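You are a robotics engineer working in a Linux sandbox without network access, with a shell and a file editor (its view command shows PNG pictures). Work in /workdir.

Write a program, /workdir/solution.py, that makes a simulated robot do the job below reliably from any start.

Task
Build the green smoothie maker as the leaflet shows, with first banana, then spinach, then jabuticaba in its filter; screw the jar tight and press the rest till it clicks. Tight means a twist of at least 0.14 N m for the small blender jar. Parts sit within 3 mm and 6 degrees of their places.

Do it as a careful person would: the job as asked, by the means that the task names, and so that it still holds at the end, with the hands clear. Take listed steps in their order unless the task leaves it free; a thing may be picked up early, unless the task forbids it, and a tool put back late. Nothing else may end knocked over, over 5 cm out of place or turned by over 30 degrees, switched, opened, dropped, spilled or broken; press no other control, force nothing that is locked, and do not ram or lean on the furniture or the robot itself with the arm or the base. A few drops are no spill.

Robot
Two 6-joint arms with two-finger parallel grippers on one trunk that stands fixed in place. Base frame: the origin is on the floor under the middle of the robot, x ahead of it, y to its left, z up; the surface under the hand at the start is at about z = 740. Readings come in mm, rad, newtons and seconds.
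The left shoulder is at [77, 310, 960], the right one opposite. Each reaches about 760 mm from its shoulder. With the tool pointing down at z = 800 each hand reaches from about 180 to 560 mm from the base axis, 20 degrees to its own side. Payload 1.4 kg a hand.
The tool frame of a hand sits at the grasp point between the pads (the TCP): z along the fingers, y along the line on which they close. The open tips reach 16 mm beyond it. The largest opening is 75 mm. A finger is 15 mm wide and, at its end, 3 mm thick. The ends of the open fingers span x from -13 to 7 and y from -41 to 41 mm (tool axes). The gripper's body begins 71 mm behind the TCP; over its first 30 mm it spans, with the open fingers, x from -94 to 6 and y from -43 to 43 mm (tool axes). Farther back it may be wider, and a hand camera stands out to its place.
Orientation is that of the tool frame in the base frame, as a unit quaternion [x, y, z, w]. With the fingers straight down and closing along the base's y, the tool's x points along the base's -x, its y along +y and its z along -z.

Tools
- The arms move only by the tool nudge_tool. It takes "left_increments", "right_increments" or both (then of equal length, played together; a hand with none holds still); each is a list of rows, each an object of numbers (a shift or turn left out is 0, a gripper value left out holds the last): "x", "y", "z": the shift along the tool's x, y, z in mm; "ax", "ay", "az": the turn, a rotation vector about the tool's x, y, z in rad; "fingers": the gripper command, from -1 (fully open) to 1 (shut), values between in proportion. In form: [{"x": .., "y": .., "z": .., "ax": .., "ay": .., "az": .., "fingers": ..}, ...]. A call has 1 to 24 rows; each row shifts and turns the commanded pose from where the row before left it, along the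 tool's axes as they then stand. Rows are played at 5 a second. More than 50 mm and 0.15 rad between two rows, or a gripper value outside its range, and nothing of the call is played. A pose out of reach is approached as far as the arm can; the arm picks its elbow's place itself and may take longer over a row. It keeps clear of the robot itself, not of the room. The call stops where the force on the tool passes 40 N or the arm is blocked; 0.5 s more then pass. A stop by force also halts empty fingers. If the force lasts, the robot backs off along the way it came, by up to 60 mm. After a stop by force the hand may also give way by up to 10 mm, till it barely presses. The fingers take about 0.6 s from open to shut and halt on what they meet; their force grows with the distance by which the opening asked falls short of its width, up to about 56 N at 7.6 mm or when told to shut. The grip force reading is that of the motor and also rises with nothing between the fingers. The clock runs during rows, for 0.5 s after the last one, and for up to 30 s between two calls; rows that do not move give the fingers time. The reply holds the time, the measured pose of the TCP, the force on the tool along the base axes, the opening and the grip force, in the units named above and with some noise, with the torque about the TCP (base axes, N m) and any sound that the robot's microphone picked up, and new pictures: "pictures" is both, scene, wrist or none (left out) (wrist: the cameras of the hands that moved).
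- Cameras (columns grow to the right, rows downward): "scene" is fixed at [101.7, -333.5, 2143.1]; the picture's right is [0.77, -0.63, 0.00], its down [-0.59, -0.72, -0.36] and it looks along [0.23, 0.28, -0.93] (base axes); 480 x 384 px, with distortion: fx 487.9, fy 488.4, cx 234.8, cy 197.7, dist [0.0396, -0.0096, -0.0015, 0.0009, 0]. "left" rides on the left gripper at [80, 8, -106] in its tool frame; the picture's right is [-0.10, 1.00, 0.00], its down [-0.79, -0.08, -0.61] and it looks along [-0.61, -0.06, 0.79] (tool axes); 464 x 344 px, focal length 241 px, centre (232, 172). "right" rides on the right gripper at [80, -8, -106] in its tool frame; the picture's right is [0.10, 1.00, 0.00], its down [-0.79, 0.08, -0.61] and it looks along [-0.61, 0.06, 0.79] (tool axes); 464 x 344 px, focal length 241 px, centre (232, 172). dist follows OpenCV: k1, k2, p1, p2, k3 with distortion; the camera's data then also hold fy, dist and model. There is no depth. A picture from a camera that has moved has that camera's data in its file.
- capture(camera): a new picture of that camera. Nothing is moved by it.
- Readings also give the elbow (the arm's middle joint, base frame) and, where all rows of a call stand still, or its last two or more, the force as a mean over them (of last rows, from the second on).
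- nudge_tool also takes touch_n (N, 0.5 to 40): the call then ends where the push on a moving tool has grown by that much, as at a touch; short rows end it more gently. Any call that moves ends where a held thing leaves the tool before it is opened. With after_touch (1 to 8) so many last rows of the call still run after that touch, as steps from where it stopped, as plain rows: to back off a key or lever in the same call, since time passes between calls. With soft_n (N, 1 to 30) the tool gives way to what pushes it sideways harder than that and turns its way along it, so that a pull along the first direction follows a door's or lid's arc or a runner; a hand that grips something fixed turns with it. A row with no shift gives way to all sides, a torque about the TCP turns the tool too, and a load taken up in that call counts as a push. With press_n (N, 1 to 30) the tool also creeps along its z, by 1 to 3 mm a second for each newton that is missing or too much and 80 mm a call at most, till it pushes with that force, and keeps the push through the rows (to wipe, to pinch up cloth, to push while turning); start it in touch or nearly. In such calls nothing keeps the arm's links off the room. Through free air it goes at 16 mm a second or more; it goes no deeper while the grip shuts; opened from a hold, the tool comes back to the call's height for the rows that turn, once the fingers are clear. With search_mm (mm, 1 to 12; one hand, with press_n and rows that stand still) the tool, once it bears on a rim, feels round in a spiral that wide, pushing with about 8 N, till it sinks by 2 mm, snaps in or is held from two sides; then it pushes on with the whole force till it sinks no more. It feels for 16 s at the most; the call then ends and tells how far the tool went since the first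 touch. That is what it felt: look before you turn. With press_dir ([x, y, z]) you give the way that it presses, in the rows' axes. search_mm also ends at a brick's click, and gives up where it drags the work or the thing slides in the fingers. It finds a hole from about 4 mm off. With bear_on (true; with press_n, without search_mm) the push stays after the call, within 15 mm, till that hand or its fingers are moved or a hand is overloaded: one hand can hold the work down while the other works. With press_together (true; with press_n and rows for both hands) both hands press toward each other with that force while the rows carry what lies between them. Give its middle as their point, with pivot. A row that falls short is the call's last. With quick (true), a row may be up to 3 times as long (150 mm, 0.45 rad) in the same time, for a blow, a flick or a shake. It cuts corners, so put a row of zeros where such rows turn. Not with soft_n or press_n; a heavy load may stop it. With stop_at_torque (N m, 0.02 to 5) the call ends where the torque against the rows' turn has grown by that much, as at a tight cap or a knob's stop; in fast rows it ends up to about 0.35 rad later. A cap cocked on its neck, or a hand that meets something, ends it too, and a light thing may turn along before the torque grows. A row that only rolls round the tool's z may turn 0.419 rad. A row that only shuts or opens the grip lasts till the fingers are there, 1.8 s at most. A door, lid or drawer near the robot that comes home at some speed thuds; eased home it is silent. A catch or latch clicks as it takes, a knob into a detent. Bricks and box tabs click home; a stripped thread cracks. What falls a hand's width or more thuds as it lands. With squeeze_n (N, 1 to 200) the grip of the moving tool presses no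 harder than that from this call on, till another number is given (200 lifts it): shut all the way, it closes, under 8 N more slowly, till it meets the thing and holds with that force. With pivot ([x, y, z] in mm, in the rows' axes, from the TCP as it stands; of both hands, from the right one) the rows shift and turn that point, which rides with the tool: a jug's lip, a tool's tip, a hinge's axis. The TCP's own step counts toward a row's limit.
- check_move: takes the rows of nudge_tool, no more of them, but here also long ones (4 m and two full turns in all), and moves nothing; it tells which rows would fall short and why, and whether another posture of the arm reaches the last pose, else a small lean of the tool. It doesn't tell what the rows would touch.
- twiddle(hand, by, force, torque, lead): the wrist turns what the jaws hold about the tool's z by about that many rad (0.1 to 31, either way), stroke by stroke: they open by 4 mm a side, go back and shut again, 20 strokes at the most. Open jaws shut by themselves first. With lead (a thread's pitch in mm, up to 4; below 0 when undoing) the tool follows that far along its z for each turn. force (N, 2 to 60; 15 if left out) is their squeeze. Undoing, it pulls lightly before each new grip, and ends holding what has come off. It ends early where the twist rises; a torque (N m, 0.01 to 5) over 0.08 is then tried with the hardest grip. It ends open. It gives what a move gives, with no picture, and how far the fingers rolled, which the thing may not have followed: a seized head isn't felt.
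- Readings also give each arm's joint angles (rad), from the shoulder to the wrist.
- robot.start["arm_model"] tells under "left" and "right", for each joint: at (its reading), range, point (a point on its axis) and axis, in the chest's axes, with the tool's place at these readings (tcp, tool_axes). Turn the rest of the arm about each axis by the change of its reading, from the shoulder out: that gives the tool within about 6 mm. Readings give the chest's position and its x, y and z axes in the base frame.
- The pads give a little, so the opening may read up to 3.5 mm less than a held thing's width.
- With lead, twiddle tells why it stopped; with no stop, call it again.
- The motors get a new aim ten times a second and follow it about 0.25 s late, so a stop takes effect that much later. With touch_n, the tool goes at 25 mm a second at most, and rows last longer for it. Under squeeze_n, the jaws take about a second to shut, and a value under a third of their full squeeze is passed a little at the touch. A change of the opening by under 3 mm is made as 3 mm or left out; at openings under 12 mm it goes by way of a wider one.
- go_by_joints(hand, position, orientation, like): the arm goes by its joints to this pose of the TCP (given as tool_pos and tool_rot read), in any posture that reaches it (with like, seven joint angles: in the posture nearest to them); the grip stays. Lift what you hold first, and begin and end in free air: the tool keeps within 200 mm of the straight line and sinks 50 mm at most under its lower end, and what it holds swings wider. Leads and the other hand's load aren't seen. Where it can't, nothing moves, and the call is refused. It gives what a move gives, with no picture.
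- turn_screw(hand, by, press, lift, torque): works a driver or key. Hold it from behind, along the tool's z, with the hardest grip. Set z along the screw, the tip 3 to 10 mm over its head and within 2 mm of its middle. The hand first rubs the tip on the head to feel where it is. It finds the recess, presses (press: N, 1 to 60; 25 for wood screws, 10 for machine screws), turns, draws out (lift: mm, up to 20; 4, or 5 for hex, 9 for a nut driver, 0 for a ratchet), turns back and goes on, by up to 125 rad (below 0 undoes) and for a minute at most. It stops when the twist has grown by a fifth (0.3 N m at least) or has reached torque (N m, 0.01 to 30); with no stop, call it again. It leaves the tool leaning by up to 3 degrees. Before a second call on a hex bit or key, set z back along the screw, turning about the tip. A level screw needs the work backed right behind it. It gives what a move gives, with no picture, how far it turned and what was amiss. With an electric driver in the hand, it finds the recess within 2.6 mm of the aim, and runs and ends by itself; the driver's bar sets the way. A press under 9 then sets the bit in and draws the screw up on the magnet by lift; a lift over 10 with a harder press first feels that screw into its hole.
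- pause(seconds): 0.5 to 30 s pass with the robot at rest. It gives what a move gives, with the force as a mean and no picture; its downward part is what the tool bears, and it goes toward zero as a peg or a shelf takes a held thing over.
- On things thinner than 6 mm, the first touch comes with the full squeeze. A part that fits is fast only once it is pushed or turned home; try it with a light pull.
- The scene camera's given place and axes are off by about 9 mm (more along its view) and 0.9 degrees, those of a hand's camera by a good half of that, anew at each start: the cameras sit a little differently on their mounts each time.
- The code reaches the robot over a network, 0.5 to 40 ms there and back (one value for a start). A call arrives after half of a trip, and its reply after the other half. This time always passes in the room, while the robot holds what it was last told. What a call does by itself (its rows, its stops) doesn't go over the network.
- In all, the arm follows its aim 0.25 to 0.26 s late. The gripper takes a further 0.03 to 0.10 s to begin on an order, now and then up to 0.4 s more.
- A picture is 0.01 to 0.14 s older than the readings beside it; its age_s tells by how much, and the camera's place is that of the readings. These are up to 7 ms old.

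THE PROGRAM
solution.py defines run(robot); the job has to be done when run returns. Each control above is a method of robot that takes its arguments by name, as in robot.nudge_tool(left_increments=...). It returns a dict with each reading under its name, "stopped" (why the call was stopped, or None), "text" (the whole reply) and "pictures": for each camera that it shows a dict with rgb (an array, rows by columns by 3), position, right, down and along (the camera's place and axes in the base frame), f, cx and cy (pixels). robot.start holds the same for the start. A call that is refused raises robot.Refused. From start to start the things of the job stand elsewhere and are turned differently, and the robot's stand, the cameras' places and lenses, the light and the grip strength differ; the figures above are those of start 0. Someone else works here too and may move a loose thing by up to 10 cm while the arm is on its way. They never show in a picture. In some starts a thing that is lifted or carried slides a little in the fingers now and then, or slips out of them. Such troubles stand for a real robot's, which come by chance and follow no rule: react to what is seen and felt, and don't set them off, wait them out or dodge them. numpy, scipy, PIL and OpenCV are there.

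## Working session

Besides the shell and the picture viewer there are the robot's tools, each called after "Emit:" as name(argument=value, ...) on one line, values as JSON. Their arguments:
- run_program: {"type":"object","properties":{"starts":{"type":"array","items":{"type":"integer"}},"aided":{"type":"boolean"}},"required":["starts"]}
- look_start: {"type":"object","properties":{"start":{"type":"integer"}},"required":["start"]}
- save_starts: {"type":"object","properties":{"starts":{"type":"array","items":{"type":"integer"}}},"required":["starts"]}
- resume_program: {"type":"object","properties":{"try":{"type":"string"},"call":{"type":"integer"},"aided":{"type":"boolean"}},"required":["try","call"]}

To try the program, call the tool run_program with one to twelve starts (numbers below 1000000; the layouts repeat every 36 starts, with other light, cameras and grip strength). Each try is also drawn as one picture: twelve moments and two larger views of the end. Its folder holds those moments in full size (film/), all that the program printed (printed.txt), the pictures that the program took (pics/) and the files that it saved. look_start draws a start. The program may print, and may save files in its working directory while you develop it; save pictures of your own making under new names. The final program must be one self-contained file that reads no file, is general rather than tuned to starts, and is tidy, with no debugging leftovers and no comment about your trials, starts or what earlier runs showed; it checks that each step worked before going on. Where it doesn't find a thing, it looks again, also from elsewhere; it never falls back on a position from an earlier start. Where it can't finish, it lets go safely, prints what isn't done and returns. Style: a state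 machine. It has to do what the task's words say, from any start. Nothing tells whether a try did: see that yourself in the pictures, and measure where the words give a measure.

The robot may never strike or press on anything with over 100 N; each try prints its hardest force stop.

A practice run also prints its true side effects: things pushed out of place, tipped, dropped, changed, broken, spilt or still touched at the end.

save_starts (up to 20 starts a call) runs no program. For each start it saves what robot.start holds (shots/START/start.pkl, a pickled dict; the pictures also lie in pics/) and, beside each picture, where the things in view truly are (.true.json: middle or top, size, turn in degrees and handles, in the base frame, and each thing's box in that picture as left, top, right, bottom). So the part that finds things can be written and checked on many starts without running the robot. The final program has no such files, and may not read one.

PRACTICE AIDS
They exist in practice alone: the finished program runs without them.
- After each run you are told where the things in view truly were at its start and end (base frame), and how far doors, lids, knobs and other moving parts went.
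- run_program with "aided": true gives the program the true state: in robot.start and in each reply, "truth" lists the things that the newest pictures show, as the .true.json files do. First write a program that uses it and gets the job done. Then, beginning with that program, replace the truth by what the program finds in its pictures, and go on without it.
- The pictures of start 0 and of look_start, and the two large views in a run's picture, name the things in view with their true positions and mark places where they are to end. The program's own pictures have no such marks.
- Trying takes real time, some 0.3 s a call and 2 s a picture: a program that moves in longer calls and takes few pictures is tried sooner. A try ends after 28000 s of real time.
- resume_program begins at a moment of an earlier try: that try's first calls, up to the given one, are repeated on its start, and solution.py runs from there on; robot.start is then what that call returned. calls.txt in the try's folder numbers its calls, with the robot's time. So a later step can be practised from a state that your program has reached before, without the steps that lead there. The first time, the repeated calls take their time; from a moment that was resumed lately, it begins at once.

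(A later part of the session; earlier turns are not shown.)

```bash
cd /workdir && cat src/f_job.py
```

```text
# ---------------------------------------------------------------- the job

@dataclass(frozen=True)
class Step:
    """How a part is gripped and set in."""
    name: str
    low: float              # height of the fingertips over its foot
    width: float            # of what they pinch
    squeeze: float          # N
    mouth: float            # height of its foot over the base's deck where it is lined up,
    down: float             # where it is let go,
    seat: float             # and where it comes to rest
    wall: float = 0.0       # radius of the wall that is pinched, unless it is gripped across
    flare: float = 0.0      # rad by which that wall widens upward
    weight: float = 0.0     # N, where it bends the arm
    touch: float = 0.0      # N with which it is set down, unless it is let fall
    sound: str = ""         # that tells that it is fast; the jar's thread takes it with a jerk that may pop the collar
    bare: tuple = ()        # the parts whose catches can be pressed from above once it is in

    @property
    def clicks(self):
        return self.sound == "snap"


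STEPS = (
    Step("clutch", 6, 23.5, 40, 16, 2, 0.4, touch=3, sound="snap", bare=("clutch",)),
    Step("pad", 1.5, 30.1, 14, 19, 19, 0, wall=34.2, bare=("clutch",)),
    Step("collar", 27, 8.5, 50, 20, 7, 6, wall=45, touch=3, sound="snap", bare=("collar", "clutch")),
    Step("impeller", 13.5, 12.7, 50, 54, 22, 22, touch=3),
    Step("gasket", -1, 7.8, 12, 52, 52, 26, wall=35.8),
    Step("jar", 134, 4.0, 200, 54, 39, 35.5, wall=47.4, flare=0.093, weight=3, sound="pop"),
    Step("filter", 129, 40.5, 30, 42, 30, 26),
    Step("banana", 27, 26.9, 3.5, 171, 152, 44),
    Step("spinach", 10, 27.6, 3.5, 168, 168, 83.5),
    Step("jabuticaba", 9, 25.5, 3.5, 168, 168, 112.5),
    Step("lid", 15, 46.7, 50, 187, 172.5, 172, touch=3, sound="snap", bare=("lid",)),
    Step("cap", 17, 40.2, 50, 205, 187.5, 187, touch=3, sound="snap", bare=("lid", "cap")),
)
# Where to press a part for its catch to close: height over the deck, the fingers' opening, and how far ahead.
FACES = {"clutch": (17.4, 10, 0), "collar": (22, 42, 6), "lid": (185, 66, 0), "cap": (215, 20, 0)}
FRUIT = ("banana", "spinach", "jabuticaba")
BALLS = FRUIT[1:]
LANDMARKS = ("base", "collar", "pad", "jar", "filter", "lid")
SEARCH_ORDER = ("pad", "gasket", "clutch", *FRUIT[::-1], "base", "collar", "lid", "filter", "jar", "cap", "impeller")

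# Rounds of poses (x, y, z, yaw, pitch) from which the left camera sees the table; the right one mirrors them.
LOOKOUTS = (((330, 300, 1005, 0, 0), (430, 300, 980, 0, 8), (440, 120, 990, -0.4, 20), (320, 300, 935, 0, 45)),
            ((380, 400, 990, -0.5, 20), (380, 200, 990, 0.5, 20), (260, 200, 1000, -0.4, 0), (500, 300, 980, 0, 25)))

MOST_TRIES = 10         # for each part
CLICK_FORCES = (12, 17, 22, 26)     # N
RIM_RADIUS = 49.4       # of the jar
PINCH_DEPTH = 11.0      # of the fingertips below that rim
THREAD_PITCH = 4.0
THREAD_TURN = 6.32      # rad till the jar is tight
STROKE = 0.95           # rad that the wrist turns the jar in one go
SWINGS = (-0.45, 0.35)  # rad by which a hand at the base may point beside its straight way there
STALL = 0.5             # N m, as read; well over the twist that makes the jar tight
HOLD_FORCE = 8.0        # N
HANDLE_ROOM = (-2.85, 1.2)  # the bearings between which the jar's handle keeps clear of a hand on the collar


class State(Enum):
    SURVEY = auto()     # find all parts
    LOCATE = auto()     # make sure of the next one
    SEEK = auto()       # find it anew
    GRASP = auto()
    CARRY = auto()
    INSERT = auto()
    RELEASE = auto()
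    CHECK = auto()
    TAMP = auto()       # press it with the fingertips till it clicks
    LEVEL = auto()      # tap a rubber ring that hangs askew
    REGRIP = auto()     # take up any other part that does
    SCREW = auto()
    TIGHTEN = auto()
    REFASTEN = auto()   # close a catch that has popped open
    ADVANCE = auto()
    RECOVER = auto()
    PUT_BACK = auto()
    GIVE_UP = auto()
    FINISH = auto()
    END = auto()


class Job:
    """The state machine. Each state has a method of its name, which returns the next state.

    One arm, the worker, handles the part while the other one, the observer, watches from the side.
    """

    def __init__(self, robot):
        self.robot = robot
        self.arms = [Arm(robot, side, slice(i * LIMB_ERRORS, (i + 1) * LIMB_ERRORS)) for i, side in enumerate(SIDES)]
        self.belief = Belief(self.arms)
        for arm in self.arms:
            arm.belief = self.belief
        self.worker, self.observer = self.arms
        self.parts = self.belief.parts
        self.base = self.parts["base"]
        self.state, self.todo, self.tries = State.SURVEY, list(STEPS), 0
        self.yaw, self.pitch, self.aside, self.swing = 0.0, 0.0, 0.0, 0.0   # of the present grip
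        self.yaws_tried = []
        self.origin = None                                  # where the part was taken from, and at what yaw
        self.sank, self.tamped, self.slipped = False, False, False
        self.left_open = 0                                  # catches of earlier parts
        self.knob = 0.0                                     # its bearing on the base
        self.felt = np.zeros(3)                             # how far beside its seen place the fingers feel the jar
        self.screwed = 0.0                                  # rad

    def run(self):
        while self.state is not State.END:
            try:
                self.state = getattr(self, self.state.name.lower())()
            except (Trouble, self.robot.Refused) as trouble:
                following = self.again(State.RECOVER, trouble)
                self.state = {State.GIVE_UP: State.FINISH, State.FINISH: State.END}.get(self.state, following)
        undone = [step.name for step in self.todo] + ["a catch that has popped open"] * (self.left_open > 0)
        print(f"Not done: {', '.join(undone)}." if undone else "The smoothie maker is built.")

    def again(self, state, why):
        """Another try from this state, unless there have been too many."""
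        print(f"{self.state.name.lower()}: {why}")
        self.tries += 1
        return state if self.tries <= MOST_TRIES else State.GIVE_UP

    @property
    def step(self):
        return self.todo[0]

    @property
    def part(self):
        return self.parts[self.step.name]

    @property
    def top(self):
        """The height over the deck of what is built so far."""
        return max(part.foot[2] + part.shape.height for part in self.parts.values()
                   if self.base in (part, part.carrier)) - self.base.foot[2]

    @property
    def caught(self):
        return self.step.sound in self.belief.sounds

    @property
    def open_catches(self):
        """How many catches, up to that of the present part, have yet to click or have popped open again."""
        sounds = self.belief.sounds
        return max(self.left_open + self.step.clicks + sounds.count("pop") - sounds.count("snap"), 0)

    def on_axis(self, height):
        return carry(self.base.pose, height * UP)

    def off_seat(self, height):
        """How far the part lies from having its foot at this height over the deck."""
        pivot = self.part.shape.pivot
        return carry(self.part.pose, pivot * UP) - self.on_axis(height + pivot)

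    def seat(self, height, deviations):
        self.belief.put(self.part, pose_of(turn(self.part.yaw * UP), height * UP), deviations, self.base)

    def gripping(self):
        width = self.step.width
        return max(0.4 * width, width - 9) < self.worker.opening < width + 6

    # ------------------------------------------------------------ seeing

    def sight_loose(self, view, but=()):
        """The parts on the table that are seen where they should be, and those that are missed there."""
        shown = [part for part in map(self.parts.get, SEARCH_ORDER) if part.found and not part.carrier
                 and part not in but and self.belief.shown_share(view, part) > 0.45]
        seen = [part for part in shown if self.belief.sight(view, part)]
        return seen, [part for part in shown if part not in seen]

    def sight_landmarks(self, view, names=LANDMARKS[:2]):
        return any([self.belief.sight(view, part, 0 if part.carrier else 3) for part in map(self.parts.get, names)
                    if self.base in (part, part.carrier) and part is not self.part])

    def watch(self, leeway=3, margin=0.0):
        """Both cameras look at the assembly. Tells whether the part was seen, or is held too deep in the jar for that."""
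        part, in_place = self.part, False
        seen = deep = part.held and self.off_seat(self.top - 45)[2] < 0
        for arm in (self.observer, self.worker):
            view = arm.look()
            in_place |= self.sight_landmarks(view)
            self.sight_landmarks(view, LANDMARKS[2:])
            too_near = part.name == "jar" and part.carrier is arm
            if not (too_near and seen):
                steady = too_near or deep or seen and part.pale and not part.held
                seen |= self.belief.sight(view, part, 0 if steady else leeway, margin)
        if not in_place:
            raise Trouble("the base is not seen where it was")
        return seen

    def lookouts(self):
        return [[(arm, pose_of(leaning(sign * yaw, pitch), (x, sign * y, z)))
                 for arm, sign in zip(self.arms, (1, -1)) for x, y, z, yaw, pitch in poses] for poses in LOOKOUTS]

    def look_for(self, parts, rounds, height_doubt):
        """Looks from round after round of poses till all these parts are found. Tells whether they were."""
        views = []
        for posts in rounds:
            for arm, pose in posts:
                if parts and pose is not None and arm.reaches(pose, 0.62) and self.part.carrier is not arm:
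                    arm.travel(pose, opening=OPEN)
                    views.append(arm.look())
                    self.sight_loose(views[-1], but=parts)
                    parts = [part for part in parts if part.pale or not self.belief.search(views[-1:], part, height_doubt)]
            parts = [part for part in parts if not self.belief.search(views, part, height_doubt)]
        return not parts

    def find_anew(self, arm, part, height_doubt):
        """Looks for the part about its last place, and then all over the table."""
        near = [(arm, arm.vantage(part.foot + part.shape.height / 2 * UP, 330, slant, swing))
                for slant, swing in ((48, 0), (55, 0.5), (55, -0.5), (35, 0))] if part.found else []
        if not self.look_for([part], [near, *self.lookouts()], height_doubt):
            raise Trouble(f"the {part.name} is not to be found")

    def observe(self, elsewhere=False):
        """Brings the observer to its post, or to one farther round, and makes sure of the base."""
        arm, height = self.observer, (self.step.mouth + self.part.shape.height) / 2
        distance, swing = (400, 0.15) if self.step.name == "jar" else (340 + 0.6 * self.step.wall, 0.25)
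        for _ in range(3):
            pose = arm.vantage(self.on_axis(height), distance, 62, 0.72 if elsewhere else swing, below=12)
            if pose is None:
                raise Trouble(f"the {arm.side} arm has no place to watch the base from")
            if np.linalg.norm(pose[:3, 3] - arm.pose[:3, 3]) > 25:
                arm.travel(pose, opening=OPEN)
            view = arm.look()
            if self.sight_landmarks(view):
                return
            if not self.belief.search([view], self.base, 1.0):
                self.find_anew(arm, self.base, 1.0)
        raise Trouble("the base is not seen from the side")

    def look_twice(self):
        """A view of the assembly from each arm."""
        views = [arm.look() for arm in self.arms]
        for view in views:
            self.sight_landmarks(view)
        return views

    # ------------------------------------------------------------ picking up

    def survey(self):
        rounds = self.lookouts()
        for arm in self.arms:
            arm.go(next(pose for posted, pose in rounds[0] if posted is arm), opening=OPEN)
            pictures = [Picture(self.robot.start["pictures"][arm.side]), arm.look().picture]
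            arm.mount = fit_mount(pictures, arm.mount, OPEN)
        self.look_for([self.parts[name] for name in SEARCH_ORDER if not self.parts[name].found], rounds, 0.7)
        if not self.base.found:
            raise Trouble("the base is not to be found")
        return State.LOCATE

    def locate(self):
        part = self.part
        if not part.found:
            return self.again(State.SEEK, f"the {part.name} has not been seen yet")
        self.worker, self.observer = self.arms if part.foot[1] > 0 else self.arms[::-1]
        self.observe()
        if part.name == "jar":
            self.knob = self.belief.find_bearing(self.look_twice(), self.base, KNOB)
        middle, swing = part.foot + part.shape.height / 2 * UP, (0, 0, 0.4, -0.4)[self.tries % 4]
        pose = self.worker.vantage(middle, 235 + 0.6 * part.shape.height, 45, swing)
        if pose is None:
            raise Trouble(f"the {part.name} is out of reach")
        self.worker.travel(pose, opening=self.step.width + 20)
        view = self.worker.look()
        seen, missed = self.sight_loose(view)
        for other in missed:
            if not other.pale and other not in (part, self.base):
                self.belief.search([view], other, 4.0)
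        if part not in seen:
            return self.again(State.SEEK, f"the {part.name} is not where it was")
        if part.name == "jar":
            part.yaw = self.belief.find_bearing([view], part, HANDLE)
        return State.GRASP

    def seek(self):
        self.find_anew(self.worker, self.part, 5.0)
        return State.LOCATE

    def grip(self, point, yaw, pitch, aside):
        """The tool's pose on the part, with the fingertips as low as this point on its axis."""
        return fingertips_at(point, yaw, pitch, aside, 5.5 if self.step.flare else 0, self.step.flare)

    def over(self, gap):
        """The present grip, so far above the part."""
        point = carry(self.part.pose, self.step.low * UP) + gap * UP
        return self.worker.leaned(self.grip(point, self.yaw, self.pitch, self.aside), point, 0.62)

    def handle_turn(self):
        """By how much the jar has to be turned for its handle to end a quarter turn from the knob, as in the leaflet."""
        return wrapped(self.knob + np.pi / 2 + THREAD_TURN - self.part.yaw)

    def plan_grip(self):
        """Chooses a grip that is free here and leans far enough to reach the part's place on the base."""
        arm, step, part, grips = self.worker, self.step, self.part, []
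        point, is_jar = part.foot + step.low * UP, step.name == "jar"
        inner = step.wall if arm.side == "right" else -step.wall
        for aside in {inner, -inner}:
            here, there = (arm.toward(foot, aside) for foot in (part.foot, self.base.foot))
< truncated lines 306-440 >
...ght or self.off_seat(self.step.down)[2] < 4

    def insert(self):
        arm, step = self.worker, self.step
        for attempt, beside in enumerate((0, 0, *(2.5 * heading(2.5 * k) for k in range(5)))):
            if attempt or step.name == "jar":
                self.observe(elsewhere=attempt % 2)
            self.line_up(beside)
            if step.down < step.mouth:
                self.slide(step.down, pace=2, as_it_stands=True)
            self.sank = step.down == step.mouth or self.sinks(step.touch) or step.weight > 0 and self.sinks(2)
            if self.sank:
                if step.clicks and not step.wall:
                    self.press_home(arm)
                return State.RELEASE
            if arm.effort[2] < 0:
                arm.push(-step.weight)
            self.slide(step.mouth + 4, pace=3)
        raise Trouble(f"the {step.name} does not go in")

    def clear_away(self):
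        if self.worker.effort.any():
            self.worker.push(0)
        self.worker.rise(self.on_axis(self.top + 20)[2])

    def release(self):
        arm, step = self.worker, self.step
        if arm.effort[2] < 0:
            arm.push(0)
        self.seat(step.seat, spread(1.5, 2, 2))
        arm.set_fingers(max(arm.opening, step.width) + (7 if self.part.shape.rubber else 15))
        self.clear_away()
        self.tamped = False
        return State.CHECK

    # ------------------------------------------------------------ making sure that a part is home

    def seen_about(self, height):
        """Whether the part is seen about this height over the deck, from the observer's post or from another."""
        for elsewhere in (False, True):
            if elsewhere:
                self.observe(elsewhere)
            for deviations in (spread(1, 1.5, 1), spread(3, 5, 6)):
                self.seat(height, deviations)
                if self.watch(margin=0.08 * self.slipped):
                    return True
        self.seat(self.step.seat, spread(1))
        return False

    def fruit_fell(self):
        """Whether the filter's mesh has darkened where the fruit is to lie."""
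        before, view = self.observer.picture, self.observer.look()
        points = self.on_axis(self.step.seat + 0.6 * self.part.shape.height) + np.array(list(product((-4, 0, 4), repeat=3)))
        return view.picture.darkening(before, carry(inverse(view.camera), points)) > 0.05

    def check(self):
        part, step = self.part, self.step
        if step.name in FRUIT:
            seen = self.fruit_fell()
            askew = not seen and self.seen_about(step.down + 8)
        else:
            seen = self.seen_about(step.seat)
            askew = np.linalg.norm(self.off_seat(step.seat)) > 4.5 + 0.04 * part.shape.pivot or tilt_of(part.pose) > 6
        if not self.caught:
            if not (seen or askew or self.sank and step.touch):
                if self.look_for([part], self.lookouts()[:1], 5.0):
                    return self.again(State.LOCATE, f"the {part.name} has fallen to the table")
                if self.slipped:
                    return self.again(State.SEEK, f"the {part.name} has not fallen into its place")
            if step.clicks and not self.tamped:
                return State.TAMP
            if step.clicks:
                return self.again(State.REGRIP if askew or self.tries % 3 == 2 else State.TAMP, f"the {part.name} has not clicked")
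            if askew:
                return self.again(State.LEVEL if part.shape.rubber else State.REGRIP, f"the {part.name} sits askew")
        self.seat(step.seat, spread(0.5, 1, 0.5))
        if step.name == "jar":
            return State.SCREW
        return State.REFASTEN if self.open_catches and self.belief.sounds else State.ADVANCE

    def reach_down(self, spot, opening, ahead=0):
        """Brings the fingertips down onto a spot, which is given in the base's frame."""
        arm = self.worker

        def over(gap):
            point = carry(self.base.pose, spot) + gap * UP
            return arm.leaned(fingertips_at(point, arm.toward(point), self.pitch, ahead=ahead), point, 0.62)

        arm.travel(over(self.top - spot[2] + 15), pace=15, opening=opening)
        self.watch()
        arm.go(over(8), pace=8)
        arm.settle_at(over(5), slack=1.0)
        arm.go(shifted(arm.pose, -6 * UP), pace=3)

    def press_face(self, name):
        height, opening, ahead = FACES[name]
        self.reach_down(height * UP, opening, ahead)
        self.worker.push(3)
        self.press_home(self.worker)
        self.clear_away()

    def tamp(self):
        self.press_face(self.step.name)
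        self.sank, self.tamped = False, True
        return State.CHECK

    @property
    def collar_is_free(self):
        jar = self.parts["jar"]
        return jar.carrier is not self.base or HANDLE_ROOM[0] - 0.1 < wrapped(jar.yaw) < HANDLE_ROOM[1]

    def over_collar(self, back, gap):
        """The left hand's pose beside the jar's neck, so far back from and above the collar's rim."""
        return fingertips_at(self.on_axis(47 + gap), self.arms[0].toward(self.base.foot) - 0.2, 68, ahead=-26 - back)

    def touch_collar(self):
        arm = self.arms[0]
        arm.travel(self.over_collar(90, 40), opening=OPEN)
        for back, gap, pace in ((25, 12, 15), (0, 7, 6), (0, 0, 3)):
            self.sight_landmarks(arm.look())
            arm.go(self.over_collar(back, gap), pace=pace)
        arm.push(3)

    def leave_collar(self):
        self.arms[0].push(0)
        self.arms[0].go(self.over_collar(10, 10), self.over_collar(90, 40), pace=12)

    def refasten(self):
        """A catch closes only under a press on its own part, so each part that may have popped gets one."""
        for _ in range(2):
            if self.open_catches and self.parts["impeller"].carrier is self.base and self.collar_is_free:
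                self.touch_collar()
                self.press_home(self.arms[0])
                self.leave_collar()
                self.observe()
            for name in self.step.bare:
                if self.open_catches:
                    self.press_face(name)
        return State.ADVANCE

    def level(self):
        part = self.part
        ring = carry(part.local, self.step.wall * np.array([heading(k / 10) for k in range(63)]) + part.shape.height * UP)
        spot = ring[(ring[:, 2] + 0.3 * np.linalg.norm(ring[:, :2], axis=1)).argmax()]
        self.reach_down(spot, 3)
        self.worker.push(4, toward=self.on_axis(spot[2] - 80))
        self.clear_away()
        return State.CHECK

    def regrip(self):
        arm = self.worker
        self.observe()
        self.yaw = self.yaw_at_base
        arm.travel(self.over(self.top + 15 - self.off_seat(0)[2] - self.step.low), pace=15, opening=self.step.width + 15)
        self.watch()
        arm.go(self.over(3), pace=6)
        self.take()
        if self.caught:
            return State.RELEASE
        self.slide(self.hover, pace=5)
        return State.CARRY

    def advance(self):
        self.left_open, self.tries, self.screwed, self.yaws_tried = self.open_catches, 0, 0.0, []
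        self.slipped = False
        self.belief.sounds.clear()
        self.todo.pop(0)
        return State.LOCATE if self.todo else State.FINISH

    # ------------------------------------------------------------ screwing the jar on

    def astride(self, swing, depth, pitch):
        """The worker's pose with the jar's wall between its fingers, which reach so deep below the rim."""
        point, flare = self.on_axis(self.part.local[2, 3] + self.part.shape.height - depth) + self.felt, self.step.flare
        return fingertips_at(point, self.worker.toward(point) + 0.13 - swing, pitch,
                             flare * max(depth, 0) - RIM_RADIUS + 1, 0.55 * max(depth, 0), flare)

    def over_rim(self):
        arm = self.worker
        self.pitch = next((pitch for pitch in range(54, 72, 2) if all(
            arm.reaches(self.astride(swing, -6, pitch), 0.95) for swing in (0, STROKE))), 72)
        pose = self.astride(0, -18, self.pitch)
        arm.travel(arm.leaned(pose, carry(pose, CORNER), 0.62), pace=25, opening=24)

    def pinch_rim(self):
        """Takes the jar's wall between the fingers. Where they pull the hand as they shut is where the wall is."""
        arm = self.worker
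        self.over_rim()
        arm.go(self.astride(0, 0, self.pitch), self.astride(0, PINCH_DEPTH - 2, self.pitch), pace=5)
        for _ in range(3):
            goal = self.astride(0, PINCH_DEPTH, self.pitch)
            arm.settle_at(goal, slack=1.3, leeway=1.0)
            arm.set_fingers(0, squeeze_n=self.step.squeeze)
            across, pulled = unit(goal[:3, 1] * (1, 1, 0)), carry(arm.pose, TIP) - carry(goal, TIP)
            self.felt = np.clip(self.felt + across * np.clip(0.5 * pulled @ across, -1.5, 1.5), -2.5, 2.5)
            if self.gripping() and pulled[2] < PINCH_DEPTH / 2:
                return
            arm.set_fingers(24)
        raise Trouble("the fingers missed the jar's rim")

    def stroke(self, angle):
        """Turns the jar clockwise by its rim, pushing it toward its seat. Tells whether it stalled.

        Near the thread's end it goes bit by bit. The joints' friction shows as twist, but never twice running.
        """
        self.pinch_rim()
        arm, jar, seat = self.worker, self.part, self.on_axis(6) + self.felt
        arm.push(7, seat)
        start, twists, stalled = arm.pose, [0.0], False
        poses = [turned_about(seat, -turned * UP) @ start for turned in np.linspace(0, angle, int(angle / 0.06) + 2)[1:]]
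        try:
            if self.screwed + angle < THREAD_TURN - 0.7:
                arm.push(7, seat, poses, pace=18)
            else:
                while poses and not stalled:
                    arm.push(7, seat, [poses.pop(0)])
                    twists.append(arm.twist_about(seat))
                    stalled = min(twists[-2:]) > STALL or twists[-1] > 2 * STALL
        finally:
            turned = -change_between(start, arm.pose)[5]
            jar.yaw, self.screwed = jar.yaw - turned, self.screwed + turned
            self.seat(self.step.seat - THREAD_PITCH * min(self.screwed / (2 * np.pi), 1), spread(0.7, 1, 0.5))
        arm.push(0)
        arm.set_fingers(24)
        self.clear_away()
        return stalled

    def screw(self):
        """Runs the jar down its thread, and leaves the handle where it has room to go on beside a hand on the collar."""
        self.observer, self.worker = self.arms
        self.observe()
        if self.screwed:
            self.part.yaw = self.belief.find_bearing(self.look_twice(), self.part, HANDLE, self.part.yaw, 0.5)
        to_go = max(THREAD_TURN - self.screwed, 0)
        angle = to_go - 1.1 if to_go > 1.3 else 0
        if not HANDLE_ROOM[0] + to_go - angle + 0.35 < wrapped(self.part.yaw - angle) < HANDLE_ROOM[1] - 0.2:
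            angle += (self.part.yaw - angle - HANDLE_ROOM[1] + 0.4) % (2 * np.pi)
        count = int(np.ceil(angle / STROKE))
        for _ in range(count):
            if self.stroke(angle / count):
                break
        return State.TIGHTEN

    def tighten(self):
        """The jar is tight when it stalls right after a fresh grip, or turns a loose collar along under the other hand."""
        holder, holding, tight = self.observer, self.collar_is_free, False
        self.over_rim()
        if holding:
            self.touch_collar()
            self.press_home(holder)
        for _ in range(4):
            before, room = self.screwed, wrapped(self.part.yaw) - HANDLE_ROOM[0] if holding else STROKE
            if tight or room < 0.2:
                break
            if holding:
                holder.push(HOLD_FORCE)
            tight = self.stroke(min(STROKE, room)) and THREAD_TURN - 0.6 < self.screwed < before + 0.4
            tight |= holding and self.open_catches > 0 and self.screwed > THREAD_TURN + 0.5
            if holding:
                self.press_home(holder)
        if holding:
            self.leave_collar()
        if not tight:
            return self.again(State.SCREW, "the jar is not tight yet")
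        self.seat(30.5, spread(0.5, 1, 0.5))
        return State.ADVANCE

    # ------------------------------------------------------------ when something goes wrong

    def over_base(self):
        return np.linalg.norm(self.off_seat(0)[:2]) < 30

    def recover(self):
        if not self.base.found:
            return State.SURVEY
        part = self.part
        if part.held:
            self.worker.nudge(2 * STILL)
            self.slipped = not self.gripping()
            if not (self.slipped or self.caught):
                self.worker.push(-self.step.weight)
                if self.over_base():
                    self.slide(self.hover, pace=6)
                return State.PUT_BACK if self.tries % 3 == 0 else State.CARRY
            if self.over_base():
                return State.RELEASE
            self.belief.put(part, pose_of(position=(*part.foot[:2], part.shape.rests_at)), spread(30, 5))
        self.let_go()
        if part.carrier is self.base:
            self.observe()
            return State.SCREW if self.screwed else State.CHECK
        self.withdraw()
        return State.SEEK if self.slipped else State.LOCATE

    def put_back(self):
        arm, (foot, yaw) = self.worker, self.origin
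        arm.travel(self.holding(foot + 30 * UP, yaw), pace=25)
        arm.go(self.holding(foot, yaw), pace=4)
        arm.push(0)
        self.belief.put(self.part, pose_of(position=foot), spread(3, 1, 0.3))
        self.let_go()
        return State.LOCATE

    def let_go(self):
        """Takes both hands off whatever they touch."""
        for arm in (self.worker, self.observer):
            if arm.effort.any():
                arm.push(0)
            if arm.opening < self.step.width + 10:
                arm.set_fingers(self.step.width + 15)
            if arm.clearance(arm.pose) < 10:
                tip = carry(arm.pose, CORNER)
                if not self.base.found or np.linalg.norm((tip - self.base.foot)[:2]) > 70:
                    arm.rise(tip[2] + 45)
                elif tip[2] > self.on_axis(self.top - 80)[2]:
                    arm.rise(self.on_axis(self.top + 20)[2])
                else:
                    arm.go(*(shifted(arm.pose, up * UP - back * heading(arm.toward(tip))) for back, up in ((10, 10), (90, 40))), pace=10)

    def give_up(self):
        if self.part.held and self.gripping() and not self.caught:
            if self.over_base():
                self.slide(self.hover, pace=6)
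            self.put_back()
        else:
            self.let_go()
        return State.FINISH

    def withdraw(self):
        for arm in (self.worker, self.observer):
            arm.travel(next(pose for posted, pose in self.lookouts()[0] if posted is arm))

    def finish(self):
        self.withdraw()
        return State.END


def run(robot):
    Job(robot).run()
```

```bash
cd /workdir && sed -n 300,445p src/f_job.py
```

```text
        """Chooses a grip that is free here and leans far enough to reach the part's place on the base."""
        arm, step, part, grips = self.worker, self.step, self.part, []
        point, is_jar = part.foot + step.low * UP, step.name == "jar"
        inner = step.wall if arm.side == "right" else -step.wall
        for aside in {inner, -inner}:
            here, there = (arm.toward(foot, aside) for foot in (part.foot, self.base.foot))
            extra = is_jar * wrapped(self.handle_turn() + here - there)
            swing = np.clip(extra / 2, *SWINGS)
            needed = 2 + next((pitch for pitch in range(22, 70, 2) if step.name in BALLS or all(
                arm.reaches(self.grip(self.on_axis(z + step.low), there + swing, pitch, aside))
                for z in (step.down, step.mouth))), 70)
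            for less, turned in product(range(0, 21, 2), (0, 0.25, -0.25, 0.5, -0.5, 0.8, -0.8)):
                yaw = here + np.clip(swing - extra, -0.9, 0.9) + turned
                pose = self.grip(point, yaw, needed - less, aside)
                by_handle = is_jar and np.cos(part.yaw - yaw - np.sign(aside) * np.pi / 2) > 0.6
                if not by_handle and arm.reaches(pose) and arm.reaches(shifted(pose, 45 * UP)):
                    free = min(arm.clearance(pose, but=part), 10)
                    failed = sum(abs(yaw - tried) < 0.15 for tried in self.yaws_tried)
                    merit = free - less - 3 * abs(turned) - 4 * (aside != inner) - 2 * failed
                    grips += [(merit, yaw, needed - less, aside, swing)] * int(free > 0)
        if not grips:
            raise Trouble(f"there is no free grip on the {step.name}")
        self.yaw, self.pitch, self.aside, self.swing = max(grips)[1:]
        self.yaws_tried.append(self.yaw)

    def take(self):
        """Shuts the fingers on the part, from just above it. They centre it between them."""
        arm, part, step = self.worker, self.part, self.step
        goal = self.over(0)
        arm.settle_at(goal, slack=1.0)
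        miss = carry(inverse(arm.pose), goal[:3, 3]) * (1, 0, 1)
        arm.set_fingers(0, squeeze_n=step.squeeze)
        if not self.gripping():
            raise Trouble(f"the fingers closed to {arm.opening:.0f} mm on the {step.name}")
        upright = pose_of(turn(part.yaw * UP), carry(part.pose, step.low * UP) - step.low * UP)
        deviations = np.r_[1.5, 2 if part.shape.rubber else 0.7, 1.5, np.radians([0.7 if step.flare else 2, 3, 2])]
        self.belief.put(part, shifted(inverse(goal) @ upright, miss), deviations, arm)
        self.sank, self.slipped = False, False
        if step.weight:
            arm.push(-step.weight)

    def seen_from(self, gap, pace):
        """Whether the part is seen with the present grip so far above it."""
        self.worker.go(self.over(gap), pace=pace)
        return self.belief.sight(self.worker.look(), self.part)

    def grasp(self):
        arm, part = self.worker, self.part
        self.plan_grip()
        clear = part.shape.height - self.step.low + 10
        arm.travel(self.over(clear + 20), pace=25)
        self.belief.sight(arm.look(), part)
        if not (self.seen_from(clear, pace=10) or self.seen_from(clear + 20, pace=10)):
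            return self.again(State.SEEK, f"the {part.name} is not where it was")
        if not (self.seen_from(3, pace=6) or part.pale):
            raise Trouble(f"the {part.name} is not between the fingers")
        self.origin = part.foot, self.yaw
        self.take()
        arm.rise(part.foot[2] + self.step.low + 35)
        self.belief.sight(arm.look(), part)
        return State.CARRY

    # ------------------------------------------------------------ setting in

    def holding(self, foot, yaw, elbow=0.75):
        """The tool pose that holds the part upright with its foot at this point, or as nearly as the arm reaches."""
        part = self.part
        axes = turn(yaw * UP) @ part.axes.T
        return self.worker.leaned(pose_of(axes, foot - axes @ part.local[:3, 3]), foot + part.shape.pivot * UP, elbow)

    @property
    def yaw_at_base(self):
        return self.worker.toward(self.base.foot, self.aside) + self.swing

    def held_at(self, height):
        elbow = 0.75 if height > self.step.mouth + 12 or self.step.name in BALLS else 0.62
        return self.holding(self.on_axis(height), self.yaw_at_base, elbow)

    @property
    def hover(self):
        return max(self.top + 25, self.step.mouth + 15)

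    def slide(self, height, pace, as_it_stands=False):
        """Moves the held part along the base's axis, or from just where it is along a line beside that."""
        start = self.off_seat(0)[2]
        kept = inverse(self.held_at(start)) @ self.worker.pose if as_it_stands else np.eye(4)
        heights = np.linspace(start, height, int(abs(height - start) / 25) + 2)[1:]
        self.worker.go(*(self.held_at(z) @ kept for z in heights), pace=pace)

    def feel_held(self):
        if not self.gripping():
            raise Trouble(f"the {self.step.name} has left the fingers")

    def watch_held(self):
        self.feel_held()
        if not self.watch() and not self.watch(leeway=8):
            raise Trouble(f"the {self.step.name} is not seen in the fingers")

    def carry(self):
        """The jar's own hand does not see the base past it, so the observer watches it from both posts."""
        part, is_jar = self.part, self.step.name == "jar"
        self.observe(elsewhere=is_jar)
        self.feel_held()
        self.worker.travel(self.held_at(self.hover), pace=25)
        self.watch_held()
        if is_jar:
            part.yaw = self.belief.find_bearing([self.observer.look()], part, HANDLE, part.yaw, 0.25)
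            self.swing = np.clip(self.swing + self.handle_turn(), *SWINGS)
            self.slide(self.hover, pace=10)
            self.watch_held()
        while self.off_seat(self.step.mouth)[2] > 90:
            self.slide(self.off_seat(70)[2], pace=8)
            self.watch_held()
        self.slide(self.step.mouth + 4, pace=6)
        if is_jar:
            self.watch_held()
        return State.INSERT

    def line_up(self, beside):
        arm, part, mouth = self.worker, self.part, self.step.mouth
        for _ in range(4):
            self.watch_held()
            if np.linalg.norm(change_between(arm.pose, self.held_at(mouth))[3:5]) > 0.04:
                self.slide(mouth + 4, pace=4)
            elif np.linalg.norm((self.off_seat(mouth) - beside) * (1, 1, 0.5)) < 1.25:
                break
            arm.settle(carry(part.pose, part.shape.pivot * UP), self.on_axis(mouth + part.shape.pivot) + beside)

    def press_home(self, arm):
        """Presses harder and harder, till a catch is heard to close."""
        snaps = self.belief.sounds.count("snap")
        for newtons in CLICK_FORCES:
            if self.open_catches and self.belief.sounds.count("snap") == snaps:
                arm.press(newtons)

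    def sinks(self, newtons):
        """Whether the part goes down to where it is let go, under so much of a push."""
        if newtons:
            self.worker.push(newtons)
        self.watch()
        return self.caught or self.off_seat(self.step.down)[2] < 4

    def insert(self):
        arm, step = self.worker, self.step
        for attempt, beside in enumerate((0, 0, *(2.5 * heading(2.5 * k) for k in range(5)))):
            if attempt or step.name == "jar":
```

```bash
cd /workdir && cat src/e_arm.py
```

```text
# ---------------------------------------------------------------- moving an arm

STILL = [{}, {}]
OPEN = 75.0
SHOULDER_RADIUS = 62.0
CAMERA_TILT = 37.7                      # degrees between a hand camera's axis and the fingers
TIP = np.array([2.0, 0.0, 12.0])        # the middle of the fingertips, in the tool's frame
CORNER = np.array([7.0, 0.0, 15.2])     # their lowest corner when the tool leans

# Balls (tool x, y, z and radius) that fill the camera with its stalk, the gripper's body and the wrist.
HAND = np.array([(80, 0, -106, 22), (40, 0, -115, 14), (-44, 0, -125, 42), (-44, 0, -175, 42), (-44, 0, -225, 42)]
                + [(x, y, -84, 16) for x in (-8, -44, -80) for y in (-38, 0, 38)], float)
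# The same for a finger, with y counted from its gripping face.
FINGER_BALLS = ((2, 1.5, 11, 4), (-2, 3, -5, 7), (-10, 4, -25, 12), (-25, 6, -50, 18))


class Trouble(Exception):
    """Something did not go as it should."""


def fingers_for(opening):
    return float(np.clip(1 - 2 * opening / OPEN, -1, 1))


def between(start, goal, share):
    return displaced(start, share * change_between(start, goal))


def fingertips_at(point, yaw, pitch, aside=0.0, ahead=0.0, flare=0.0):
    """The tool pose with the fingertips as low as the point, and so far to its left and ahead of it.

    The flare (rad) suits the fingers to a wall beside the point that widens upward.
    """
    axes = turn(-np.sign(aside) * flare * heading(yaw)) @ leaning(yaw, pitch)
    point = point + aside * heading(yaw + np.pi / 2) + ahead * heading(yaw)
    return pose_of(axes, point - axes @ TIP * (1, 1, 0) - axes @ CORNER * UP)


def rows_along(poses, times):
    """Rows for nudge_tool that ease along the poses, which take these times (in rows) to reach."""
    count = int(times[-1] + 2.5)
    speeds = np.minimum(np.minimum(np.arange(count) + 1, count - np.arange(count)), 3)
    marks = np.interp(np.cumsum(speeds) / speeds.sum() * times[-1], times, np.arange(len(poses))) * (1 - 1e-9)
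    stops = poses[:1] + [between(poses[int(mark)], poses[int(mark) + 1], mark % 1) for mark in marks]
    steps = [change_between(np.eye(4), inverse(start) @ goal) for start, goal in zip(stops, stops[1:])]
    return [dict(zip(("x", "y", "z", "ax", "ay", "az"), step.tolist())) for step in steps]


class Arm(Limb):
    """An arm that is sent to true poses, and exerts forces by bending its soft joints."""
    STICTION = np.array([3, 8, 5, 5, 6, 4]) / 1000                         # rad by which a joint trails its aim
    STIFFNESS = np.array([80, 80, 80, 12, 12, 12]) * 1000.0                # N mm per rad
    FLEX = np.array([0.1, 0.065, 0.16, 0, 0, 0])                           # share by which the links give as well

    def __init__(self, robot, side, slot):
        super().__init__(side, robot.start, slot)
        self.robot, self.belief, self.picture = robot, None, None
        self.aim, self.effort = self.angles, np.zeros(3)    # what the motors aim at, and the force that this exerts

    def nudge(self, rows, **options):
        for first in range(0, len(rows), 24):
            reply = self.robot.nudge_tool(**{self.side + "_increments": rows[first:first + 24]}, **options)
            for limb in self.belief.limbs:
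                before = limb.angles
                limb.read(reply)
                self.belief.note_move(limb, limb.angles - before)
            self.belief.sounds += re.findall("snap|pop", reply.get("heard", ""))
            stopped = reply["stopped"] or next((reply[key] for key in reply if "out of reach" in key), None)
            if stopped:
                for limb in self.belief.limbs if reply["stopped"] else [self]:
                    limb.aim, limb.effort = limb.motors, np.zeros(3)
                raise Trouble(f"the {self.side} arm fell short: {stopped}")

    def angles_for(self, goal, near=None):
        """The joint readings at which the tool truly stands at the goal, and by how much it misses that."""
        near = self.angles if near is None else near
        link = shifted(goal, -self.shift) @ inverse(self.tool)
        angles, miss = self.chain.solve(link, near + self.error(near), self.error(near))
        return angles - self.error(angles - self.error(near)), miss

    def reaches(self, goal, elbow=0.75):
        """Whether the goal is in reach, with the elbow bent by at least so much."""
        angles, miss = self.angles_for(goal)
        return miss < 0.5 and angles[2] > elbow and (np.abs(angles[:, None] - self.chain.limits) > 0.06).all()

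    def toward(self, point, aside=0.0):
        """The yaw at which this arm faces the point, or a place so far to the left of it."""
        way = point - self.chain.points[0]
        return bearing(way) + aside / np.linalg.norm(way[:2])

    def lead(self, angles, force):
        """How far the motors' aim has to lead these joint angles for the fingertips to exert this force."""
        pose, points, axes = self.chain.forward(angles + self.error(angles))
        return np.cross(axes, carry(pose @ self.tool, TIP) - points) @ force / self.STIFFNESS

    @property
    def lag(self):
        """By how much friction keeps the joints from their aim."""
        return self.aim - self.angles - self.lead(self.angles, self.effort)

    def rows_for(self, aims, pace):
        """The rows that lead the motors' aim along these joint angles, by at most pace mm a row."""
        poses = [self.chain.forward(angles)[0] for angles in aims]
        steps = np.array([change_between(*pair) for pair in zip(poses, poses[1:])])
        lengths = np.c_[np.linalg.norm(steps[:, :3], axis=1), 300 * np.linalg.norm(steps[:, 3:], axis=1),
                        280 * np.abs(np.diff(aims, axis=0))]
        return rows_along(poses, np.r_[0, np.cumsum(lengths.max(1) + 1e-3)] / pace)

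    def follow(self, way, pace, opening=None):
        """Moves the joints through these readings."""
        lag, aims = self.lag, [self.aim]
        for angles, ahead in zip([self.angles, *way], way):
            lag = np.clip(lag + 4 * (ahead - angles), -self.STICTION, self.STICTION)
            aims += [at + lag + self.lead(at, self.effort) for at in (angles, ahead)]
        rows = self.rows_for(aims, pace)
        if opening is not None:
            rows[0]["fingers"] = fingers_for(opening)
        self.nudge(rows + STILL)
        if np.abs(aims[-1] - aims[0]).max() > 0.12 and pace > 6:
            self.come_to_rest()
        self.aim = aims[-1]
        self.aim = self.aim - self.lag + np.clip(self.lag, -self.STICTION, self.STICTION)

    def come_to_rest(self):
        for _ in range(5):
            before = self.angles
            self.nudge([{}])
            if np.abs(self.angles - before).max() < 0.01:
                break

    def way_through(self, goals):
        """The joint readings that lead the tool through these true poses, or None if they leave its reach."""
        way = [self.angles]
        for start, goal in zip((self.pose, *goals), goals):
            count = int(np.linalg.norm(change_between(start, goal) * np.repeat([1, 200], 3)) / 25) + 1
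            for share in np.arange(1, count + 1) / count:
                angles, miss = self.angles_for(between(start, goal, share), way[-1])
                if miss > 10:
                    return None
                way.append(angles)
        return way[1:]

    def go(self, *goals, pace=35, opening=None):
        way = self.way_through(goals)
        if way is None:
            raise Trouble(f"the {self.side} arm cannot reach {goals[-1][:3, 3].round()}")
        self.follow(way, pace, opening)

    def swing_wrist(self, point, shift):
        """Shifts a point that rides with the tool by so much, as seen from above, by the wrist's two bends alone."""
        _, points, axes = self.chain.forward(self.angles + self.error(self.angles))
        slopes = np.cross(axes, point - self.shift - points)[3:5, :2]
        turns = np.linalg.solve(slopes.T, shift)
        turns *= np.abs(turns) * np.linalg.norm(slopes, axis=1) > 0.4
        self.follow([self.angles + np.r_[0, 0, 0, np.clip(turns, -0.025, 0.025), 0]], pace=4)

    def settle(self, point, goal, slack=0.7, leeway=0.0):
        """Brings a point that rides with the tool onto a goal a little below it.

        The big joints stick and slip by millimetres, so the wrist makes up for a small miss sideways.
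        """
        local, above = carry(inverse(self.pose), point), shifted(self.pose, goal - point + 3 * UP)
        for attempt in range(14):
            point = carry(self.pose, local)
            miss = goal - point
            aside = np.linalg.norm(miss[:2])
            if (aside > 4 or miss[2] > 2.5 + leeway) and attempt < 6:
                self.go(self.leaned(above, goal + 3 * UP, 0.58), pace=4)
            elif aside > slack and attempt < 10:
                self.swing_wrist(point, miss[:2])
            elif miss[2] < -1.3 - leeway:
                self.go(shifted(self.pose, max(miss[2], -4) * UP), pace=3)
            else:
                break

    def settle_at(self, pose, slack, leeway=0.0):
        """Brings the fingertips to where they are at this pose."""
        self.settle(carry(self.pose, TIP), carry(pose, TIP), slack, leeway)

    def push(self, newtons, toward=None, along=(), pace=8):
        """Pushes down, or toward a point, till further notice. Meanwhile it may strain along some poses."""
        angles, aims = self.angles, [self.aim]
        for pose in along or [self.pose]:
            angles = self.angles_for(pose, angles)[0]
            force = newtons * (-UP if toward is None else unit(toward - carry(pose, TIP)))
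            aims.append(angles + self.lead(angles, force))
        self.nudge(self.rows_for(aims, pace) + STILL)
        self.aim, self.effort = aims[-1], force

    def press(self, newtons):
        """Presses straight down for a moment, from a light touch. A hard press may be cut short as a blocked move."""
        aims = np.linspace(self.aim, self.angles + self.lead(self.angles, -newtons * UP) * (1 + self.FLEX), 7)
        pace = 1.4 * newtons
        with suppress(Trouble):
            self.nudge(self.rows_for(aims, pace) + 2 * STILL + self.rows_for(aims[::-1], pace) + STILL)

    def twist_about(self, point):
        """The anticlockwise torque (N m) on the tool about the vertical through the point."""
        return (self.torque + np.cross(self.pose[:3, 3] - point, self.force) / 1000)[2]

    def set_fingers(self, opening, **options):
        self.nudge([{"fingers": fingers_for(opening)}] + STILL, **options)

    def look(self):
        """A view: this arm as it stands for a new picture. It shares all later corrections of the arm's errors."""
        self.picture = Picture(self.robot.capture(camera=self.side)["pictures"][self.side])
        for limb in self.belief.limbs:
            self.picture.cover_gripper(inverse(self.camera) @ limb.pose, limb.opening, PALM if limb is self else BODY)
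        return copy(self)

    def clearance(self, pose, but=None):
        """How far the hand, with what it holds, would stay from the table, the shoulder and the other parts."""
        half = self.opening / 2
        balls = np.vstack([HAND, [(x, sign * (half + y), z, radius) for x, y, z, radius in FINGER_BALLS for sign in (1, -1)]])
        for part in self.belief.parts.values():
            if part.carrier is self:
                balls = np.vstack([balls, np.pad(carry(part.local, part.shape.rims[::8]), ((0, 0), (0, 1)))])
        points, radii = carry(pose, balls[:, :3]), balls[:, 3]
        gaps = np.minimum(points[:, 2] - np.where(radii > 12, BOARD_Z, TABLE_Z - 5),
                          np.linalg.norm(points - self.chain.points[1], axis=1) - SHOULDER_RADIUS)
        for part in self.belief.parts.values():
            if part.found and part is not but and part.carrier is not self:
                foot = part.foot
                for radius, top in part.shape.bulk:
                    beyond = np.c_[np.linalg.norm(points[:, :2] - foot[:2], axis=1) - radius, points[:, 2] - foot[2] - top]
                    gaps = np.minimum(gaps, np.linalg.norm(np.maximum(beyond, 0), axis=1) + np.minimum(beyond.max(1), 0))
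        return (gaps - radii).min()

    def leaned(self, pose, pivot, elbow=0.75):
        """The pose, with the fingers swung up about the pivot as far as it takes to bring it within reach."""
        poses = (turned_about(pivot, -np.radians(lean) * pose[:3, 1]) @ pose for lean in range(45))
        return next((p for p in poses if self.reaches(p, elbow)), pose)

    def drawn_in(self, pose):
        """The pose, or the nearest one to it toward the shoulder that is in easy reach."""
        back = -heading(self.toward(pose[:3, 3]))
        return next((p for p in (shifted(pose, back * step) for step in range(0, 200, 15)) if self.reaches(p)), pose)

    def rise(self, height):
        """Lifts the fingertips straight up to this height."""
        for _ in range(3):
            tip = carry(self.pose, CORNER)
            if tip[2] > height - 6:
                break
            lifts = np.linspace(0, height - tip[2], 4)[1:, None] * UP
            self.go(*(self.leaned(shifted(self.pose, lift), tip + lift, 0.62) for lift in lifts), pace=10)

    def travel(self, goal, pace=35, opening=None):
        """Goes to a pose in free air by a way that is in reach and keeps clear of everything known."""
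        start, ways = self.pose, []
        ends = [(self.clearance(pose), pose[:3, 3]) for pose in (start, goal)]
        for lift in (None, 0, 40, 90, 150, 220):
            height = max(start[2, 3], goal[2, 3]) + (lift or 0)
            vias = [] if lift is None else [self.drawn_in(shifted(p, UP * (height - p[2, 3]))) for p in (start, goal)]
            stops = [start, *vias, goal]
            if self.way_through(stops[1:]):
                poses = [between(a, b, share) for a, b in zip(stops, stops[1:]) for share in np.linspace(0, 1, 13)]
                wanted = [min(40, *(gap + 0.4 * np.linalg.norm(p[:3, 3] - at) for gap, at in ends)) for p in poses]
                ways.append((max(want - self.clearance(p) for want, p in zip(wanted, poses)), stops[1:]))
                if ways[-1][0] < 3:
                    break
        lack, stops = min(ways, key=lambda way: way[0], default=(np.inf, None))
        if lack > 25:
            raise Trouble(f"the {self.side} arm has no free way to {goal[:3, 3].round()}")
        self.go(*stops, pace=pace, opening=opening)

    def vantage(self, target, distance, slant, swing=0.0, below=19):
        """A free pose in reach from which the camera has the target so many degrees below its axis.

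        The slant is that of the line of sight, in degrees from straight down. The swing (rad) turns
        that line toward the robot's middle.
        """
        yaw = self.toward(target) + (swing if self.side == "right" else -swing)
        for turned, farther, flatter in product((0, 0.5, -0.5), (0, 40, -30), (0, -8, 8, -16, 16, -24, 24, -32, -40)):
            axes = leaning(yaw + turned, slant + flatter + below - CAMERA_TILT)
            eye = target - (distance + farther) * leaning(yaw + turned, slant + flatter)[:, 2]
            pose = pose_of(axes, eye - axes @ self.mount[:3, 3])
            if self.reaches(pose) and self.clearance(pose) > 25:
                return pose
        return None
```

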